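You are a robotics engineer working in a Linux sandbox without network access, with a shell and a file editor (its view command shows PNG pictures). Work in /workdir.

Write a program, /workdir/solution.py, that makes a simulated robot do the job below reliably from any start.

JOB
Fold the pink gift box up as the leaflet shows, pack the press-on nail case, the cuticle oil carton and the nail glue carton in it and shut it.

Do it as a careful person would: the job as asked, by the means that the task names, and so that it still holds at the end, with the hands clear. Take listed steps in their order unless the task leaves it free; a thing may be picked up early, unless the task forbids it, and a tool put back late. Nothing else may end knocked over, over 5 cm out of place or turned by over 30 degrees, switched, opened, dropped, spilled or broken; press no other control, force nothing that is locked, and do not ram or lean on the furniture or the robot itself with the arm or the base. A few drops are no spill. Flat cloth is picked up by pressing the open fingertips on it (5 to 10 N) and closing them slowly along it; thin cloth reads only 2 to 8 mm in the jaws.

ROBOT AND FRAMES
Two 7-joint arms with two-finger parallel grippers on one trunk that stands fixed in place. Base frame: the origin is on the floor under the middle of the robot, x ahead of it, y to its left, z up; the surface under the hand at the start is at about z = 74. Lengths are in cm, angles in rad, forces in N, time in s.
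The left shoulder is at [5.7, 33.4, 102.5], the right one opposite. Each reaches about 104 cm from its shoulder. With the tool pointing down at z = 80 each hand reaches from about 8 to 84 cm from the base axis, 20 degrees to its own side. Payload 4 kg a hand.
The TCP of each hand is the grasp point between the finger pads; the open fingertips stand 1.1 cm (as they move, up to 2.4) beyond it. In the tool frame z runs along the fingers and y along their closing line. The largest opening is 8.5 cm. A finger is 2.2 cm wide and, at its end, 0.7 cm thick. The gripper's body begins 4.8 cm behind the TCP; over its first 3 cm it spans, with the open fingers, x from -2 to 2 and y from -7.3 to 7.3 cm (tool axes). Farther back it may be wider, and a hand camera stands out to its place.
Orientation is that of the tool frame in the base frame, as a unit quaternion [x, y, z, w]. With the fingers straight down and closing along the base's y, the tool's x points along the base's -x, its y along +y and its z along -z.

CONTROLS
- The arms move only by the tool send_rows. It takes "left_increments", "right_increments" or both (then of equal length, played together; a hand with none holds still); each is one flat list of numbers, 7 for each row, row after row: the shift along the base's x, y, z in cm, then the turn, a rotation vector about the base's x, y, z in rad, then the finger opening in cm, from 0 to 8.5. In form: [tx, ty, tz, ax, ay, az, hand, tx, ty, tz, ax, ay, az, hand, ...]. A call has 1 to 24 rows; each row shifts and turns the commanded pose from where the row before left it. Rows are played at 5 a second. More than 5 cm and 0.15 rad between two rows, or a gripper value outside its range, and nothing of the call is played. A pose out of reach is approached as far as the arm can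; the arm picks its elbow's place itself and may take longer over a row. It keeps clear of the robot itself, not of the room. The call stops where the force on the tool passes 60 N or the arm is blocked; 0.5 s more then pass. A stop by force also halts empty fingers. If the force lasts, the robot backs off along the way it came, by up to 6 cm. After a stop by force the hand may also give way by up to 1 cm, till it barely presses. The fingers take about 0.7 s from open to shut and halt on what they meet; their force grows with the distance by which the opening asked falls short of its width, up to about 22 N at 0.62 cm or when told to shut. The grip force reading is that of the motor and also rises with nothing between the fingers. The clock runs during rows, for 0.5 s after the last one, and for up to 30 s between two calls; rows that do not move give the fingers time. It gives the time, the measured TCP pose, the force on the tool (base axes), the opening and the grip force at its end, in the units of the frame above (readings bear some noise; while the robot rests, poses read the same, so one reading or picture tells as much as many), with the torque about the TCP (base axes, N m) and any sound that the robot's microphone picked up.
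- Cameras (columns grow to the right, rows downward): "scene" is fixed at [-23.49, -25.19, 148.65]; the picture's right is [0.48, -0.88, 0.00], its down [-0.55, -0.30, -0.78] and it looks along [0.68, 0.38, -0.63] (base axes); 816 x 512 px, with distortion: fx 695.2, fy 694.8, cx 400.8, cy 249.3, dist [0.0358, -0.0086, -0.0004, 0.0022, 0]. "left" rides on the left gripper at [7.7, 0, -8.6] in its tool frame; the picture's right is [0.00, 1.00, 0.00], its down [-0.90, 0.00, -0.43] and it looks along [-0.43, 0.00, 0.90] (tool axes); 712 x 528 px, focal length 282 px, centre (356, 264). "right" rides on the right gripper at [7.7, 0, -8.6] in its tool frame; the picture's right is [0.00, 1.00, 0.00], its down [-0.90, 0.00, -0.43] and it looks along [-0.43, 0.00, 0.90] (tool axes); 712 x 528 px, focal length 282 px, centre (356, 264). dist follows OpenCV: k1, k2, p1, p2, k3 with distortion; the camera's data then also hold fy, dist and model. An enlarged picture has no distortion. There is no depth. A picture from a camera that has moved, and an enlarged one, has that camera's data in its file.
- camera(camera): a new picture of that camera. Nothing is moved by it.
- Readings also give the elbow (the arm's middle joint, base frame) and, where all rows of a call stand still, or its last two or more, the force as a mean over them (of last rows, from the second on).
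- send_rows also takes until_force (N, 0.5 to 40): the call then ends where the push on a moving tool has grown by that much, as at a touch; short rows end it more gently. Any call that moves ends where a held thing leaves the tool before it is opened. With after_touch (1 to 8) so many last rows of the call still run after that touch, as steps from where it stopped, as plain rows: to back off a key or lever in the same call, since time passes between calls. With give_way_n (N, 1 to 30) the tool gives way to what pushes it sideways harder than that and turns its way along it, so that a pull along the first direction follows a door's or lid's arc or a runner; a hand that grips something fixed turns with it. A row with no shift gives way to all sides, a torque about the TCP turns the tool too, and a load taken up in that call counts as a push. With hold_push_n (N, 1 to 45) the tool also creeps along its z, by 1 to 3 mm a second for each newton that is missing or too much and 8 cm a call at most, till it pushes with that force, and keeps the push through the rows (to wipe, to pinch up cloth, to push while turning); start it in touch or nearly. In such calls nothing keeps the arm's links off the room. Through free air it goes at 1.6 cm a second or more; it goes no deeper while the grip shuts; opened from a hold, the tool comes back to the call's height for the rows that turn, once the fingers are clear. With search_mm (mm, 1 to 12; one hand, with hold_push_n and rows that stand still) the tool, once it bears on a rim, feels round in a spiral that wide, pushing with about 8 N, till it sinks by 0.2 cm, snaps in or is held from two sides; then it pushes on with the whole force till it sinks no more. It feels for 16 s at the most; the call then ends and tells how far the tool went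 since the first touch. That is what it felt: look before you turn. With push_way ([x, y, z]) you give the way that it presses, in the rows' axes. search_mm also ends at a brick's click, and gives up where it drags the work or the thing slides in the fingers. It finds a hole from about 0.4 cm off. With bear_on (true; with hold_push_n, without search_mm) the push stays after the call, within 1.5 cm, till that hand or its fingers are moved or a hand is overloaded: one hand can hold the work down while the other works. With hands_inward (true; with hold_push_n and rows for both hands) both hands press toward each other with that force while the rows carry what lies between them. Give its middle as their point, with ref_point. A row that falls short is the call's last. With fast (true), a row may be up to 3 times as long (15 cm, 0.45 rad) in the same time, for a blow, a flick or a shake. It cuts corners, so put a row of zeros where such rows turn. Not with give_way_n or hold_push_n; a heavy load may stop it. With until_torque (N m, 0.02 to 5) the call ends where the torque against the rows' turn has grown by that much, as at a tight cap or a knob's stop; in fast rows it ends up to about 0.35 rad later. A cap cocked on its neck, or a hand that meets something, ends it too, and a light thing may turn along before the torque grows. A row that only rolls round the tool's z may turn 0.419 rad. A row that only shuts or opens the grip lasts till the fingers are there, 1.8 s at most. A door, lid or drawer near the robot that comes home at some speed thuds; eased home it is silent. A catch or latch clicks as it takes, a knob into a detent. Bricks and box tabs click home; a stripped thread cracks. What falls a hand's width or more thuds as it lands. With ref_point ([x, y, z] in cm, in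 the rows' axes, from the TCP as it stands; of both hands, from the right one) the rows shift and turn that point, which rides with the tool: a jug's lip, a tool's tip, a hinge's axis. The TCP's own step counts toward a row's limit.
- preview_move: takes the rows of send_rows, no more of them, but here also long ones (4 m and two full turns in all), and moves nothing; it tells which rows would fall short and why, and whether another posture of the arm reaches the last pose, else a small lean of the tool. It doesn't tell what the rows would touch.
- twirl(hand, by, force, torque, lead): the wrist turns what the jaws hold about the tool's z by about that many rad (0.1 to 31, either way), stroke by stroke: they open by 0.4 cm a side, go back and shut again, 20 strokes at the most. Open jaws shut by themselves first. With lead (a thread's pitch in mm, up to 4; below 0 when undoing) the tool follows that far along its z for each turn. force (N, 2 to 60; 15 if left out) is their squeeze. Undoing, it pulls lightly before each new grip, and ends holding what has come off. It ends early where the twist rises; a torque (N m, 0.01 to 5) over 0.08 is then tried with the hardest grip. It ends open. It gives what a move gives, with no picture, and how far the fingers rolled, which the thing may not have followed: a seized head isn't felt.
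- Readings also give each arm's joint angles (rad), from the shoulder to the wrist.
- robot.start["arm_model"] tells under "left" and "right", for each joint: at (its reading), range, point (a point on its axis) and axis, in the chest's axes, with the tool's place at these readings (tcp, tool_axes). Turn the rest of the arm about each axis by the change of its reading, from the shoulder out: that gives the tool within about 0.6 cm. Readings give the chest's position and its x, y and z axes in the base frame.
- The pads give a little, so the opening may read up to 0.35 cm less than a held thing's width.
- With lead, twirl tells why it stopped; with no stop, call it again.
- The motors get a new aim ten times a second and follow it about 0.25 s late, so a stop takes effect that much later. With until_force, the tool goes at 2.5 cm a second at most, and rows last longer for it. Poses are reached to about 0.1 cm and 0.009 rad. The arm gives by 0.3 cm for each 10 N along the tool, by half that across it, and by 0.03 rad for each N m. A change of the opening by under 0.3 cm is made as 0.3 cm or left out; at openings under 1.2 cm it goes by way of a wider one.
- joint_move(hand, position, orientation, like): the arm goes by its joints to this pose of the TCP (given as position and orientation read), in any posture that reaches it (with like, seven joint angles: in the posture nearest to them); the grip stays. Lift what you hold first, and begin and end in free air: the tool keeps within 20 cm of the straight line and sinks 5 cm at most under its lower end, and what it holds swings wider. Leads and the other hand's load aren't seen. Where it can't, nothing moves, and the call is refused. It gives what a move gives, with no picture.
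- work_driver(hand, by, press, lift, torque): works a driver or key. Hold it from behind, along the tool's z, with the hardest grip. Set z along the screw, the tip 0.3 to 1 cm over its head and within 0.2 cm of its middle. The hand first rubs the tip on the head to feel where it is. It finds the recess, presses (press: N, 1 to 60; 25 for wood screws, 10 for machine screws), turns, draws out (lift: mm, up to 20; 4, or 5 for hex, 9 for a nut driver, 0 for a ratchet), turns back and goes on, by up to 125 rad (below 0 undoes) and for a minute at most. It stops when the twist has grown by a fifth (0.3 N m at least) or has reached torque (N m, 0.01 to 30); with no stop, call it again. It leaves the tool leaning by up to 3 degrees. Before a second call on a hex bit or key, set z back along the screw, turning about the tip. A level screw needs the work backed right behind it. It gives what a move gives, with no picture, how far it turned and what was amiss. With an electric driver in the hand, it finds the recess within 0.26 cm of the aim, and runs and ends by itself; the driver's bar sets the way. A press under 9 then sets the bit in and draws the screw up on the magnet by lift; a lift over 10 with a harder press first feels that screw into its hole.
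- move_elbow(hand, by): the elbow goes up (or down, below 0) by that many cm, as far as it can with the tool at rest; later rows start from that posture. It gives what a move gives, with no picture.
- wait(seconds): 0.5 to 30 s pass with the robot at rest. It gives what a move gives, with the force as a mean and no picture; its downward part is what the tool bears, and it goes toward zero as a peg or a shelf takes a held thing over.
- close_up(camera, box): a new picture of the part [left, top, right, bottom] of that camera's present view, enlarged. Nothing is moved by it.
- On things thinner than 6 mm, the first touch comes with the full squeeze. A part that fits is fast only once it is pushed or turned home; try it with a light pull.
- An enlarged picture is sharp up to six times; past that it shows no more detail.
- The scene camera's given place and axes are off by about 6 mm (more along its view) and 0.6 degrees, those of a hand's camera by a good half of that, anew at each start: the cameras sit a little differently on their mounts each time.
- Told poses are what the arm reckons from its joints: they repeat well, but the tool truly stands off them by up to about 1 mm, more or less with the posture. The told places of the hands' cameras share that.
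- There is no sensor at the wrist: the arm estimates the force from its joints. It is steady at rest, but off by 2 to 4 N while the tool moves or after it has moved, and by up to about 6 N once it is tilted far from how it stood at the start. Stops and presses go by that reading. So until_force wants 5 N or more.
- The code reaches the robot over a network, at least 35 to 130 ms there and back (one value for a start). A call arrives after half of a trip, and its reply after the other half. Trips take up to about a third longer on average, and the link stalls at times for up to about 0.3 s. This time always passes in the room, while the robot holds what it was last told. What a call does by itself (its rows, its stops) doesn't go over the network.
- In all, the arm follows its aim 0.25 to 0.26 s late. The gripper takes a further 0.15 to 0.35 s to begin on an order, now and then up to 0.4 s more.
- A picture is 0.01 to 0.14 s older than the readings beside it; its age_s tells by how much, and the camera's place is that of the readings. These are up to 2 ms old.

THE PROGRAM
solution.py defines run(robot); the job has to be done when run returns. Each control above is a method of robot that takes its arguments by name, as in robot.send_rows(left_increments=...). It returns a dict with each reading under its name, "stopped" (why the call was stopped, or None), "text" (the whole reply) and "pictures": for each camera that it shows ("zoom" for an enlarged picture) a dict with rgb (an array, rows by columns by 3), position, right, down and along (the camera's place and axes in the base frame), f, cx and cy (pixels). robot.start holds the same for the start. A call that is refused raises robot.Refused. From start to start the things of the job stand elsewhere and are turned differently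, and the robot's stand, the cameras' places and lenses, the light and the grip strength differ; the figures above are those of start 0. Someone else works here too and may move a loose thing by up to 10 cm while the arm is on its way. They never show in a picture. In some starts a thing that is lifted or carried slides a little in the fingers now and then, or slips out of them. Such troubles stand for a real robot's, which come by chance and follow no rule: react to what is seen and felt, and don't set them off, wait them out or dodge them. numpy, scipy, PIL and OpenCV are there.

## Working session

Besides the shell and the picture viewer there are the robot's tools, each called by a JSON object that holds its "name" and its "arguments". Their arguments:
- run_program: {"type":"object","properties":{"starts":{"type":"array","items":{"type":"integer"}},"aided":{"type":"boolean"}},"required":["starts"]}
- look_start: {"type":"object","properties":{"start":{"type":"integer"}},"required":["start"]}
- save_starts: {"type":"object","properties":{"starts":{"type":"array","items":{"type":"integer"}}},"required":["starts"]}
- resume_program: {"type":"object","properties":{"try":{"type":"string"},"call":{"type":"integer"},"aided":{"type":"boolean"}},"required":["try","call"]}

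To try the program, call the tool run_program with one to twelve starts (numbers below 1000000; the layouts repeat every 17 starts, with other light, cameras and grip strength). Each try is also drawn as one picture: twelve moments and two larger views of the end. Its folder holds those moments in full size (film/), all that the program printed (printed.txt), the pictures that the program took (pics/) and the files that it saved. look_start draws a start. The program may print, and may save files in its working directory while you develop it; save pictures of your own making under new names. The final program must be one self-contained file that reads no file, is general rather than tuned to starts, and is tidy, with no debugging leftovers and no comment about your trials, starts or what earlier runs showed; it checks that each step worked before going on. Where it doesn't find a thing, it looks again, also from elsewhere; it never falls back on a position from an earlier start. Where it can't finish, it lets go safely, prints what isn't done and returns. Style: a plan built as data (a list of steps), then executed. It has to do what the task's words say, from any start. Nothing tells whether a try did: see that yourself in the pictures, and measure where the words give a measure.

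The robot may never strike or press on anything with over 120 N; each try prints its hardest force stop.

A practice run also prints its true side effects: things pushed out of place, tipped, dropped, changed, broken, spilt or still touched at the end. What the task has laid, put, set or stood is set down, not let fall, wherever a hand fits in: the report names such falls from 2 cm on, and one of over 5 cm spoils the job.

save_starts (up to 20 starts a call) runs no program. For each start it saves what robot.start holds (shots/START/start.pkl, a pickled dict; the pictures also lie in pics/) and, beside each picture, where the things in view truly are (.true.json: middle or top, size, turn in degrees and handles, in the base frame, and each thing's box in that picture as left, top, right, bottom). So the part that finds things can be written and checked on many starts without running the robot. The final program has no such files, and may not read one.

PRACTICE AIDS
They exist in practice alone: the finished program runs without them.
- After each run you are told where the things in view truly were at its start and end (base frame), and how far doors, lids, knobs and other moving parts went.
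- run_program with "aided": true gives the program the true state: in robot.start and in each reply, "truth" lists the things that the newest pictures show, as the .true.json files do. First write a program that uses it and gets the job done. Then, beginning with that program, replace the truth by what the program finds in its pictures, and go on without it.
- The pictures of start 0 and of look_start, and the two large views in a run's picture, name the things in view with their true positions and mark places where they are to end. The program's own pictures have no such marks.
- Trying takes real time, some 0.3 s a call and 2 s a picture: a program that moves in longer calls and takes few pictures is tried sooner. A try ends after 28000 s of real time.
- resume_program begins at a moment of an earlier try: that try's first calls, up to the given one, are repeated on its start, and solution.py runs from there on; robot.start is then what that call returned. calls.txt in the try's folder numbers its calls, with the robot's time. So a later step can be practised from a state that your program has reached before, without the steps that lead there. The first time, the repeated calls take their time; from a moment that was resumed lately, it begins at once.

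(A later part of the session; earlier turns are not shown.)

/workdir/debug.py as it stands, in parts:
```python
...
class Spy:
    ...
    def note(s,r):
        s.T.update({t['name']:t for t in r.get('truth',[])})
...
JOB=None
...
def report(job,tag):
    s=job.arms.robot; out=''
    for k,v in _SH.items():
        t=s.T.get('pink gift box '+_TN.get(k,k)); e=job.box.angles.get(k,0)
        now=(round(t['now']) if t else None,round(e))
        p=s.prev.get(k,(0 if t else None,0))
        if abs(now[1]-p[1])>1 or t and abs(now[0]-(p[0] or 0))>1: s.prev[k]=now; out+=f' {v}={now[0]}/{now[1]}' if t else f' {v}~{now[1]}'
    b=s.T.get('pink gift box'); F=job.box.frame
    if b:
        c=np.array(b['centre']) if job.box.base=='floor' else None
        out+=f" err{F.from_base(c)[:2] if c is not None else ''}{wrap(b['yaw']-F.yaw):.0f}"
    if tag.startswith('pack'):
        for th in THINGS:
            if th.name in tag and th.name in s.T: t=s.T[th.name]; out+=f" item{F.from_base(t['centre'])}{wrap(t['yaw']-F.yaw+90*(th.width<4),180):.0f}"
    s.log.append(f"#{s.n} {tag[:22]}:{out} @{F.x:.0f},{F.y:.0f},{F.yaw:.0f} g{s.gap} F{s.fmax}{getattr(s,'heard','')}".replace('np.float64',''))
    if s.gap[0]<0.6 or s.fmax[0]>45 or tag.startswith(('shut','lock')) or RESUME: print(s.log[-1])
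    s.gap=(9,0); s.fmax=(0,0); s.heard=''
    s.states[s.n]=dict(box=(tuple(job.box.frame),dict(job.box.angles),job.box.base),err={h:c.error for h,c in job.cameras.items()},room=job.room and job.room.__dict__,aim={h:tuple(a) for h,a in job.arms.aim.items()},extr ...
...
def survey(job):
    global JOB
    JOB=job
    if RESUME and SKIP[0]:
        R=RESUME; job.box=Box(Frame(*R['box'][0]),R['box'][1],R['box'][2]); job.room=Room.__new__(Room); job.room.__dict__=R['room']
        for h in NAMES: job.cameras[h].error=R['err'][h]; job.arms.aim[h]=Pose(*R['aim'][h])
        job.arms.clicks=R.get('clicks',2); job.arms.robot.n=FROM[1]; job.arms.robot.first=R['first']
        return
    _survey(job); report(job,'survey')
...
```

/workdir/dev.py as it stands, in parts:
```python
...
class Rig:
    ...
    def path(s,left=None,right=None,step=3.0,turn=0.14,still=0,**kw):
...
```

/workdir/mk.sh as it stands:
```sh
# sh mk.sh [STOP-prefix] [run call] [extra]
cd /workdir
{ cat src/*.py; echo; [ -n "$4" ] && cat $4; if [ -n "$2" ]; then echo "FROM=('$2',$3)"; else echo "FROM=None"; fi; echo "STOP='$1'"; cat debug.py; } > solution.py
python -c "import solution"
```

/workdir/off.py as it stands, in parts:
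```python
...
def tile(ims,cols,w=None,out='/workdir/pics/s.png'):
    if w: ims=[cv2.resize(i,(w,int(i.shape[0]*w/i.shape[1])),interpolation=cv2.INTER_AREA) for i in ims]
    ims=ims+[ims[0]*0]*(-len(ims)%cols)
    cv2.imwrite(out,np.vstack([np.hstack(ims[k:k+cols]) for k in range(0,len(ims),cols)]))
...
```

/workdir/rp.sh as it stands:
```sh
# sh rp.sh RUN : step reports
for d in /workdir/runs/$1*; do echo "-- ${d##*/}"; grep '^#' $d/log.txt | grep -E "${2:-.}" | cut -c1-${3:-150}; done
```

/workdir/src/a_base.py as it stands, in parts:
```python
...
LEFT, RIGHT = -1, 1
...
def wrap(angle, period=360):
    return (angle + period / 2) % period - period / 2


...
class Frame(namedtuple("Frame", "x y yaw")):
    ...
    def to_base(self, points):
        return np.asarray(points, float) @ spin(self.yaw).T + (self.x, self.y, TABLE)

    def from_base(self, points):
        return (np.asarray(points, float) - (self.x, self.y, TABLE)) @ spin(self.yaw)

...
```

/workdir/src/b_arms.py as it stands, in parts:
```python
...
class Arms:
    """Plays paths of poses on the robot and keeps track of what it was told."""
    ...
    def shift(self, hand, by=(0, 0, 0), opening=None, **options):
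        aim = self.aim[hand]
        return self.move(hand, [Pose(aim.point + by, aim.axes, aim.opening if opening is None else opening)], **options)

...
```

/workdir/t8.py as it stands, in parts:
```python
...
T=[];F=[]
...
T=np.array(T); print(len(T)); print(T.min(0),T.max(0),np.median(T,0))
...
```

{"name": "run_program", "arguments": {"starts": [1700,1718]}}

```text
start 1700: the program ran to its end; ended at 916 s after 424 calls; force stops 0; side effects: none; picture: runs/072_start1700/film.png
truly, at the start (base frame, cm): pink gift box middle [42.1, 19.0, 74.1], turned -144.0 degrees; press-on nail case middle [49.4, -16.4, 75.6], turned 175.0 degrees; pink gift box inside top [42.2, 18.9, 74.3], turned -144.0 degrees; cuticle oil carton middle [41.4, -15.7, 75.8], turned 85.0 degrees; nail glue carton middle [34.6, -15.2, 75.6], turned 85.0 degrees; pink gift box left side middle [50.4, 25.1, 74.1], turned to 0.0 degrees (shut 90.0, open 0.0); pink gift box left back ear middle [55.2, 18.4, 74.1], turned to 0.0 degrees (shut 90.0, open 0.0); pink gift box back wall middle [47.0, 12.3, 74.1], turned to -0.0 degrees (shut 90.0, open 0.0); order board middle [42.2, -15.8, 74.4], turned 85.0 degrees; pink gift box left lid wing middle [59.2, 11.2, 74.1], turned to 0.0 degrees (shut 90.0, open 0.0); pink gift box left front ear middle [45.4, 32.0, 74.1], turned to -0.0 degrees (shut 90.0, open 0.0); pink gift box lid middle [51.5, 6.0, 74.1], turned to -0.0 degrees (shut 90.0, open 0.0); pink gift box front wall middle [37.2, 25.8, 74.1], turned to -0.0 degrees (shut 90.0, open 0.0); pink gift box wall top middle [35.7, 27.8, 74.1], turned to -0.0 degrees (shut 90.0, open 0.0); pink gift box right side middle [33.7, 13.0, 74.1], turned to 0.0 degrees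 (shut 90.0, open 0.0); pink gift box right back ear middle [38.6, 6.3, 74.1], turned to 0.0 degrees (shut 90.0, open 0.0)
truly, at the end (base frame, cm): pink gift box middle [45.0, 14.6, 74.1], turned -84.0 degrees; pink gift box inside top [45.2, 14.6, 74.3], turned -84.0 degrees; pink gift box right lid wing middle [46.3, 7.0, 76.5], turned to 92.2 degrees (shut 90.0, open 0.0); pink gift box right side middle [45.8, 6.5, 76.3], turned to 89.8 degrees (shut 90.0, open 0.0); pink gift box left lid wing middle [44.8, 22.2, 76.5], turned to 94.0 degrees (shut 90.0, open 0.0); pink gift box left side middle [44.2, 22.7, 76.3], turned to 89.9 degrees (shut 90.0, open 0.0); pink gift box wall top middle [39.2, 14.0, 78.4], turned to 90.8 degrees (shut 90.0, open 0.0); pink gift box lid middle [45.7, 14.6, 78.1], turned to 96.0 degrees (shut 90.0, open 0.0); pink gift box back wall middle [51.3, 15.2, 76.3], turned to 87.3 degrees (shut 90.0, open 0.0); pink gift box inner wall middle [39.6, 14.1, 76.3], turned to 88.4 degrees (shut 90.0, open 0.0); pink gift box front wall middle [38.9, 14.0, 76.3], turned to 89.3 degrees (shut 90.0, open 0.0); pink gift box lid flap middle [40.0, 14.1, 76.1], turned to 83.3 degrees (shut 90.0, open 0.0); order board middle [42.2, -15.8, 74.4], turned 85.0 degrees; gift box leaflet middle [68.1, 53.8, 87.3], turned -96.0 degrees
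truly, parts that move: pink gift box left side turns from 90 (shut) to 0 (open) degrees: 0 at the start, 0 to 159.6 on the way, 89.9 at the end; pink gift box left back ear turns from 90 (shut) to 0 (open) degrees: 0 at the start, -74.8 to 146.9 on the way, 89.4 at the end; pink gift box back wall turns from 90 (shut) to 0 (open) degrees: -0 at the start, -0.3 to 90.7 on the way, 87.3 at the end; pink gift box left lid wing turns from 90 (shut) to 0 (open) degrees: 0 at the start, 0 to 164.8 on the way, 94 at the end; pink gift box left front ear turns from 90 (shut) to 0 (open) degrees: -0 at the start, -74.8 to 147.5 on the way, 89.5 at the end; pink gift box lid turns from 90 (shut) to 0 (open) degrees: -0 at the start, -0.2 to 96.2 on the way, 96 at the end; pink gift box front wall turns from 90 (shut) to 0 (open) degrees: -0 at the start, -0 to 90.7 on the way, 89.3 at the end; pink gift box wall top turns from 90 (shut) to 0 (open) degrees: -0 at the start, -0 to 93.8 on the way, 90.8 at the end
packing the cuticle oil carton: the cuticle oil carton is not between the fingers
packing the cuticle oil carton: not done yet
The box is folded, packed and shut.

start 1718: the program ran to its end; ended at 941 s after 413 calls; force stops 0; side effects: none; picture: runs/072_start1718/film.png
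truly, at the start (base frame, cm): pink gift box middle [52.4, 28.2, 74.1], turned -127.0 degrees; press-on nail case middle [52.6, -1.2, 75.6], turned -96.0 degrees; pink gift box inside top [52.5, 28.1, 74.3], turned -127.0 degrees; cuticle oil carton middle [51.7, -9.2, 75.8], turned 174.0 degrees; nail glue carton middle [50.9, -15.9, 75.6], turned 174.0 degrees; pink gift box left side middle [58.6, 36.4, 74.1], turned to 0.0 degrees (shut 90.0, open 0.0); pink gift box front wall middle [45.7, 33.2, 74.1], turned to -0.0 degrees (shut 90.0, open 0.0); pink gift box left front ear middle [51.7, 41.6, 74.1], turned to -0.0 degrees (shut 90.0, open 0.0); pink gift box wall top middle [43.7, 34.7, 74.1], turned to -0.0 degrees (shut 90.0, open 0.0); pink gift box inner wall middle [41.8, 36.2, 74.1], turned to -0.0 degrees (shut 90.0, open 0.0); pink gift box back wall middle [59.0, 23.2, 74.1], turned to -0.0 degrees (shut 90.0, open 0.0); pink gift box left back ear middle [65.2, 31.4, 74.1], turned to 0.0 degrees (shut 90.0, open 0.0); pink gift box right side middle [46.2, 19.9, 74.1], turned to 0.0 degrees (shut 90.0, open 0.0); pink gift box right front ear middle [39.4, 25.1, 74.1], turned to -0.0 degrees (shut 90.0, open 0.0); order board middle [51.8, -8.4, 74.4], turned 174.0 degrees; pink gift box right back ear middle [52.8, 15.0, 74.1], turned to 0.0 degrees (shut 90.0, open 0.0)
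truly, at the end (base frame, cm): pink gift box middle [42.0, 21.0, 74.1], turned -85.0 degrees; pink gift box inside top [42.1, 21.0, 74.3], turned -85.0 degrees; pink gift box right lid wing middle [43.1, 13.3, 76.5], turned to 90.4 degrees (shut 90.0, open 0.0); pink gift box right side middle [42.6, 12.8, 76.3], turned to 89.8 degrees (shut 90.0, open 0.0); pink gift box left lid wing middle [41.8, 28.6, 76.5], turned to 92.7 degrees (shut 90.0, open 0.0); pink gift box left side middle [41.3, 29.1, 76.3], turned to 89.8 degrees (shut 90.0, open 0.0); pink gift box lid middle [42.7, 21.0, 78.1], turned to 96.0 degrees (shut 90.0, open 0.0); pink gift box wall top middle [36.1, 20.5, 78.4], turned to 91.8 degrees (shut 90.0, open 0.0); pink gift box back wall middle [48.2, 21.5, 76.3], turned to 87.3 degrees (shut 90.0, open 0.0); pink gift box inner wall middle [36.5, 20.5, 76.3], turned to 88.3 degrees (shut 90.0, open 0.0); pink gift box front wall middle [35.8, 20.4, 76.3], turned to 89.4 degrees (shut 90.0, open 0.0); pink gift box lid flap middle [36.9, 20.5, 76.1], turned to 82.1 degrees (shut 90.0, open 0.0); order board middle [51.8, -8.4, 74.4], turned 174.0 degrees; gift box leaflet middle [77.6, 63.2, 87.3], turned -93.0 degrees
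truly, parts that move: pink gift box left side turns from 90 (shut) to 0 (open) degrees: 0 at the start, 0 to 158.8 on the way, 89.8 at the end; pink gift box front wall turns from 90 (shut) to 0 (open) degrees: -0 at the start, -0 to 90.8 on the way, 89.4 at the end; pink gift box left front ear turns from 90 (shut) to 0 (open) degrees: -0 at the start, -72.1 to 147.5 on the way, 89.5 at the end; pink gift box wall top turns from 90 (shut) to 0 (open) degrees: -0 at the start, -0 to 93.7 on the way, 91.8 at the end; pink gift box inner wall turns from 90 (shut) to 0 (open) degrees: -0 at the start, -0 to 126.2 on the way, 88.3 at the end; pink gift box back wall turns from 90 (shut) to 0 (open) degrees: -0 at the start, -0.2 to 90.7 on the way, 87.3 at the end; pink gift box left back ear turns from 90 (shut) to 0 (open) degrees: 0 at the start, -72.1 to 147.2 on the way, 89.3 at the end; pink gift box right side turns from 90 (shut) to 0 (open) degrees: 0 at the start, 0 to 157.7 on the way, 89.8 at the end
The box is folded, packed and shut.
```

```bash
cd /workdir && cp solution.py data/fallback1.py; ls runs/072_start1700; sed -n 335,375p runs/072_start1700/calls.txt | tr '\n' ';'; ls runs/072_start1700/pics | grep png | tail -22 | tr '\n' ' '; grep -h "shift<pick" runs/06[7]*/log.txt | awk '{print $(NF-9),$(NF-8)}' | head -20
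```

```text
calls.txt
film
film.png
pics
printed.txt
solution.py
335 768.0 s joint_move;336 768.0 s camera;337 768.1 s camera;338 771.0 s joint_move;339 771.0 s camera;340 772.3 s send_rows;341 772.3 s camera;342 773.8 s send_rows;343 777.3 s send_rows;344 778.1 s send_rows;345 780.2 s send_rows;346 781.6 s send_rows;347 783.1 s send_rows;348 784.9 s joint_move;349 785.0 s camera;350 785.0 s camera;351 787.7 s joint_move;352 787.7 s camera;353 789.0 s send_rows;354 789.0 s camera;355 790.4 s send_rows;356 793.9 s send_rows;357 794.7 s send_rows;358 796.6 s send_rows;359 797.6 s send_rows;360 800.1 s send_rows;361 800.2 s camera;362 801.5 s send_rows;363 803.0 s send_rows;364 806.5 s send_rows;365 807.9 s send_rows;366 809.0 s send_rows;367 810.6 s send_rows;368 815.8 s joint_move;369 815.8 s camera;370 815.9 s camera;371 818.4 s joint_move;372 818.4 s camera;373 819.6 s send_rows;374 819.7 s camera;375 821.1 s send_rows;365_right.png 373_left.png 384_left.png 385_right.png 387_right.png 389_right.png 397_left.png 398_right.png 401_right.png 403_right.png 410_left.png 418_left.png 419_right.png 421_right.png 423_right.png 431_left.png 439_left.png 440_right.png 446_left.png 469_left.png 470_right.png 472_right.png 0.] w4.79/19.1
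-1.] w2.16/17.6
0.] w2.77/15.7
-0.] w4.81/18.6
0.] w2.16/9.6
-0.] w2.76/9.8
-1.] w4.8/18.0
-0.] w2.16/15.0
-3.] w2.76/15.3
1.] w4.79/18.5
2.] w2.16/11.9
1.] w2.75/9.9
1.] w4.84/19.3
1.] w2.16/16.7
1.] w2.76/16.6
-3.] w4.8/18.4
-2.] w2.15/14.8
-3.] w2.75/13.8
```

View /workdir/runs/072_start1700/film.png

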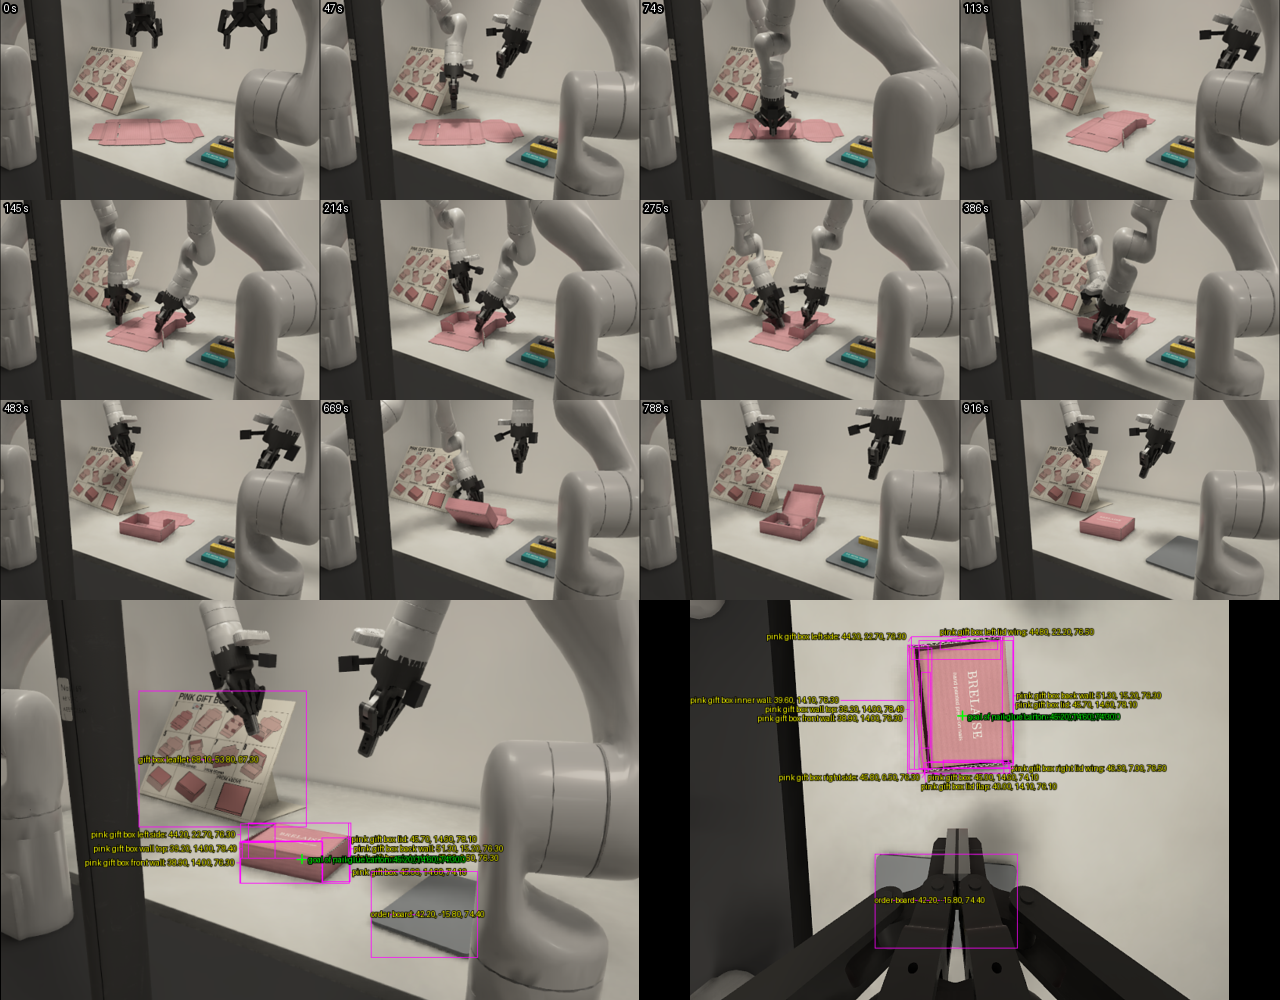

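```bash
cd /workdir && python - <<'E'
from off import *
d='runs/072_start1700/pics/'
tile([cv2.imread(d+f) for f in ('387_right.png','389_right.png','401_right.png','403_right.png')],4,390)
E
```

```text
(no output)
```

View /workdir/pics/s.png

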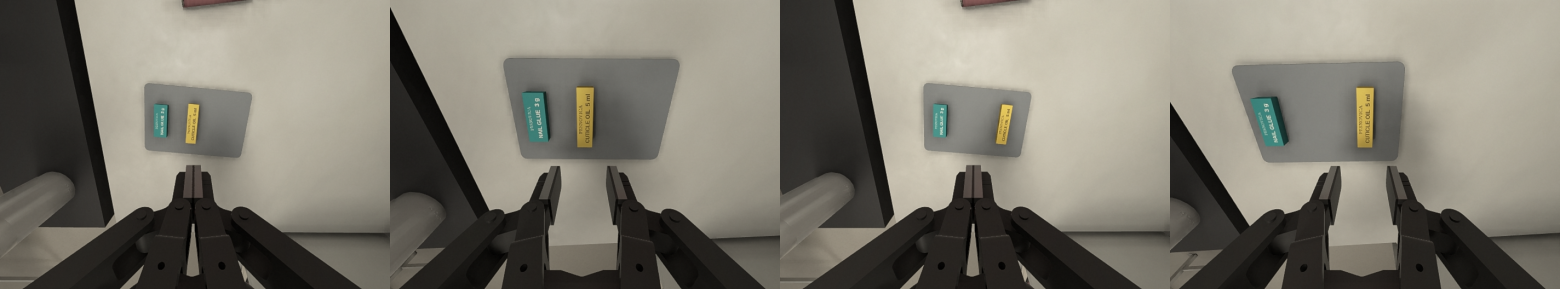

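```bash
cd /workdir && sh rp.sh 067_start5115 'setting|packing|folding the right' && cat > exp.py <<'E'
DROPS={'press':[8.2],'cuticle':[-2.0],'nail':[10.5]}
_move=Arms.move
def move(self,hand,path,**o):
    s=self.robot
    if hand==RIGHT and o.get('step')==2.5 and s.step.startswith('packing'):
        L=DROPS.get(s.step.split()[2].split('-')[0]); F=JOB.box.frame
        a,b=F.from_base(self.aim[hand].point),F.from_base(path[-1].point)
        if L and min(a[0],b[0])-1e-6<L[0]<=a[0]+1e-6 and a[0]-b[0]>0.5:
            x=L.pop(0); t=(a[0]-x)/(a[0]-b[0]); p=path[-1]
            _move(self,hand,[p._replace(point=F.to_base(a+t*(b-a)))],**o)
            w=p.opening; self.shift(hand,opening=w+1.6,still=4); self.shift(hand,(0,0,3)); self.shift(hand,opening=w,still=4)
            for c in ('scene','left'): s.note(s.r.camera(camera=c))
            n=s.step[12:]; T=s.T[n]; print('dropped',n,x,F.from_base(T['centre']),'yaw',round(wrap(T['yaw']-F.yaw,180)),'tilt',T.get('tilt'))
            return False
    return _move(self,hand,path,**o)
Arms.move=move
E
sh mk.sh '' 067_start5115 314 exp.py
```

```text
-- 067_start5115
#306 folding the right wing: Rw=92/93 err-1 @45,14,-84 g((2.3), 296) F(31, 297)
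#318 setting the tray down: bw=42/43 err[-0.11 -0.16]0 @45,14,-84 g(9, 0) F(5, 311)
#341 packing the press-on n: err[-0.13 -0.12]0 item[-3.83  0.05  1.1 ]-1 @45,14,-84 g((3.8), 331) F(2, 339)
#361 packing the cuticle oi: err[-0.13 -0.12]0 item[1.1  0.16 1.3 ]-1 @45,14,-84 g((5.5), 354) F(2, 359)
#381 packing the nail glue : err[-0.1  -0.12]0 item[4.87 0.3  1.1 ]-1 @45,14,-84 g(9, 0) F(2, 379)Traceback (most recent call last):
  File "<string>", line 1, in <module>
    import solution
  File "/workdir/solution.py", line 1362, in <module>
    RESUME=FROM and pickle.load(open(f'/workdir/runs/{FROM[0]}/dbg.pkl','rb'))['states'][FROM[1]]; SKIP=[True]
                    ~~~~~~~~~~~~~~~~~~~~~~~~~~~~~~~~~~~~~~~~~~~~~~~~~~~~~~~~~~~~~~~~~~~~^^^^^^^^^
KeyError: 314
```

```bash
cd /workdir && sed -i "s/job.arms.robot.first=R\['first'\]/job.arms.robot.first=R['first']; job.views=[job.view(h) for h in NAMES]/" debug.py && sh mk.sh '' 067_start5115 318 exp.py
```

```text
(no output)
```

{"name": "resume_program", "arguments": {"try": "067_start5115", "call": 318, "aided": true}}

```text
start 5115: the program ran to its end; ended at 837 s after 82 calls; force stops 0; side effects: none; picture: runs/073_start5115/film.png
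truly, at the start (base frame, cm): pink gift box middle [44.6, 23.1, 74.1], turned -93.0 degrees; press-on nail case middle [45.9, -9.3, 75.6], turned -129.0 degrees; pink gift box inside top [44.8, 23.1, 74.3], turned -93.0 degrees; cuticle oil carton middle [40.9, -15.5, 75.8], turned 141.0 degrees; nail glue carton middle [36.7, -20.8, 75.6], turned 141.0 degrees; order board middle [41.4, -14.9, 74.4], turned 141.0 degrees; pink gift box front wall middle [36.3, 23.5, 74.1], turned to -0.0 degrees (shut 90.0, open 0.0); pink gift box wall top middle [33.8, 23.6, 74.1], turned to -0.0 degrees (shut 90.0, open 0.0); pink gift box right side middle [44.1, 12.8, 74.1], turned to 0.0 degrees (shut 90.0, open 0.0); pink gift box right front ear middle [35.6, 13.2, 74.1], turned to -0.0 degrees (shut 90.0, open 0.0); pink gift box inner wall middle [31.3, 23.8, 74.1], turned to -0.0 degrees (shut 90.0, open 0.0); pink gift box back wall middle [52.9, 22.7, 74.1], turned to -0.0 degrees (shut 90.0, open 0.0); pink gift box left side middle [45.1, 33.4, 74.1], turned to 0.0 degrees (shut 90.0, open 0.0); pink gift box right back ear middle [52.3, 12.4, 74.1], turned to 0.0 degrees (shut 90.0, open 0.0); pink gift box left front ear middle [36.6, 33.8, 74.1], turned to -0.0 degrees (shut 90.0, open 0.0); pink gift box left back ear middle [53.3, 33.0, 74.1], turned to 0.0 degrees (shut 90.0, open 0.0)
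truly, at the end (base frame, cm): pink gift box middle [44.7, 14.0, 74.1], turned -84.0 degrees; press-on nail case middle [45.5, 4.1, 76.4], turned -83.0 degrees; pink gift box inside top [44.9, 14.0, 74.3], turned -84.0 degrees; pink gift box left lid wing middle [56.6, 22.8, 82.2], turned to 94.6 degrees (shut 90.0, open 0.0); pink gift box right lid wing middle [58.1, 7.6, 82.2], turned to 92.1 degrees (shut 90.0, open 0.0); pink gift box lid flap middle [62.2, 15.7, 86.4], turned to 53.5 degrees (shut 90.0, open 0.0); pink gift box lid middle [58.2, 15.3, 80.9], turned to -0.0 degrees (shut 90.0, open 0.0); pink gift box right side middle [45.5, 5.9, 76.3], turned to 89.8 degrees (shut 90.0, open 0.0); pink gift box left back ear middle [50.2, 20.3, 76.3], turned to 85.4 degrees (shut 90.0, open 0.0); pink gift box right back ear middle [51.3, 8.9, 76.3], turned to 85.7 degrees (shut 90.0, open 0.0); pink gift box left side middle [44.0, 22.1, 76.3], turned to 89.5 degrees (shut 90.0, open 0.0); pink gift box wall top middle [38.9, 13.4, 78.5], turned to 79.9 degrees (shut 90.0, open 0.0); pink gift box back wall middle [52.5, 14.7, 75.6], turned to 42.4 degrees (shut 90.0, open 0.0); pink gift box inner wall middle [39.3, 13.5, 76.5], turned to 99.0 degrees (shut 90.0, open 0.0); pink gift box front wall middle [38.6, 13.4, 76.3], turned to 89.4 degrees (shut 90.0, open 0.0); order board middle [41.4, -14.9, 74.4], turned 141.0 degrees
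truly, parts that move: pink gift box front wall turns from 90 (shut) to 0 (open) degrees: -0 at the start, -0 to 90.6 on the way, 89.4 at the end; pink gift box wall top turns from 90 (shut) to 0 (open) degrees: -0 at the start, -0 to 80.7 on the way, 79.9 at the end; pink gift box right side turns from 90 (shut) to 0 (open) degrees: 0 at the start, 0 to 89.8 on the way, 89.8 at the end; pink gift box right front ear turns from 90 (shut) to 0 (open) degrees: -0 at the start, -0 to 90.1 on the way, 89.5 at the end; pink gift box inner wall turns from 90 (shut) to 0 (open) degrees: -0 at the start, -0 to 99 on the way, 99 at the end; pink gift box back wall turns from 90 (shut) to 0 (open) degrees: -0 at the start, -0.1 to 90.6 on the way, 42.4 at the end; pink gift box left side turns from 90 (shut) to 0 (open) degrees: 0 at the start, 0 to 91 on the way, 89.5 at the end; pink gift box right back ear turns from 90 (shut) to 0 (open) degrees: 0 at the start, 0 to 90.1 on the way, 85.7 at the end
dropped press-on nail case 8.2 [8.27 0.11 5.3 ] yaw 1 tilt 0
packing the press-on nail case: the press-on nail case has slipped from the fingers
packing the press-on nail case: not done yet
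packing the press-on nail case: the press-on nail case has moved
packing the press-on nail case: not done yet
packing the press-on nail case: the press-on nail case is not between the fingers
packing the press-on nail case: not done yet
packing the press-on nail case: the press-on nail case is not to be seen
packing the press-on nail case: not done yet
packing the press-on nail case: the press-on nail case is not to be seen
packing the press-on nail case: not done yet
#398 packing the press-on n: Ls=90/91 Rs=90/89 Lfe=90/85 Rfe~86 Lbe=85/86 Rbe=86/85 fw=89/88 wt=80/93 iw=99/87 bw=42/43 flap=54/53 Lw=95/95 Rw=92/93 err[-0.08 -0.12]0 item[ 9.85 -0.27  2.4 ]1 @45,14,-84 g(9, 0) F(3, 339)
Giving up: packing the press-on nail case did not work.
Not done: packing the press-on nail case, packing the cuticle oil carton, packing the nail glue carton, shutting the lid
calls 398 t 836 real 58
```

```bash
cd /workdir && sed -i "s/ or tag.startswith(('shut','lock')) or RESUME/ or RESUME/" debug.py && sh mk.sh
```

```text
(no output)
```

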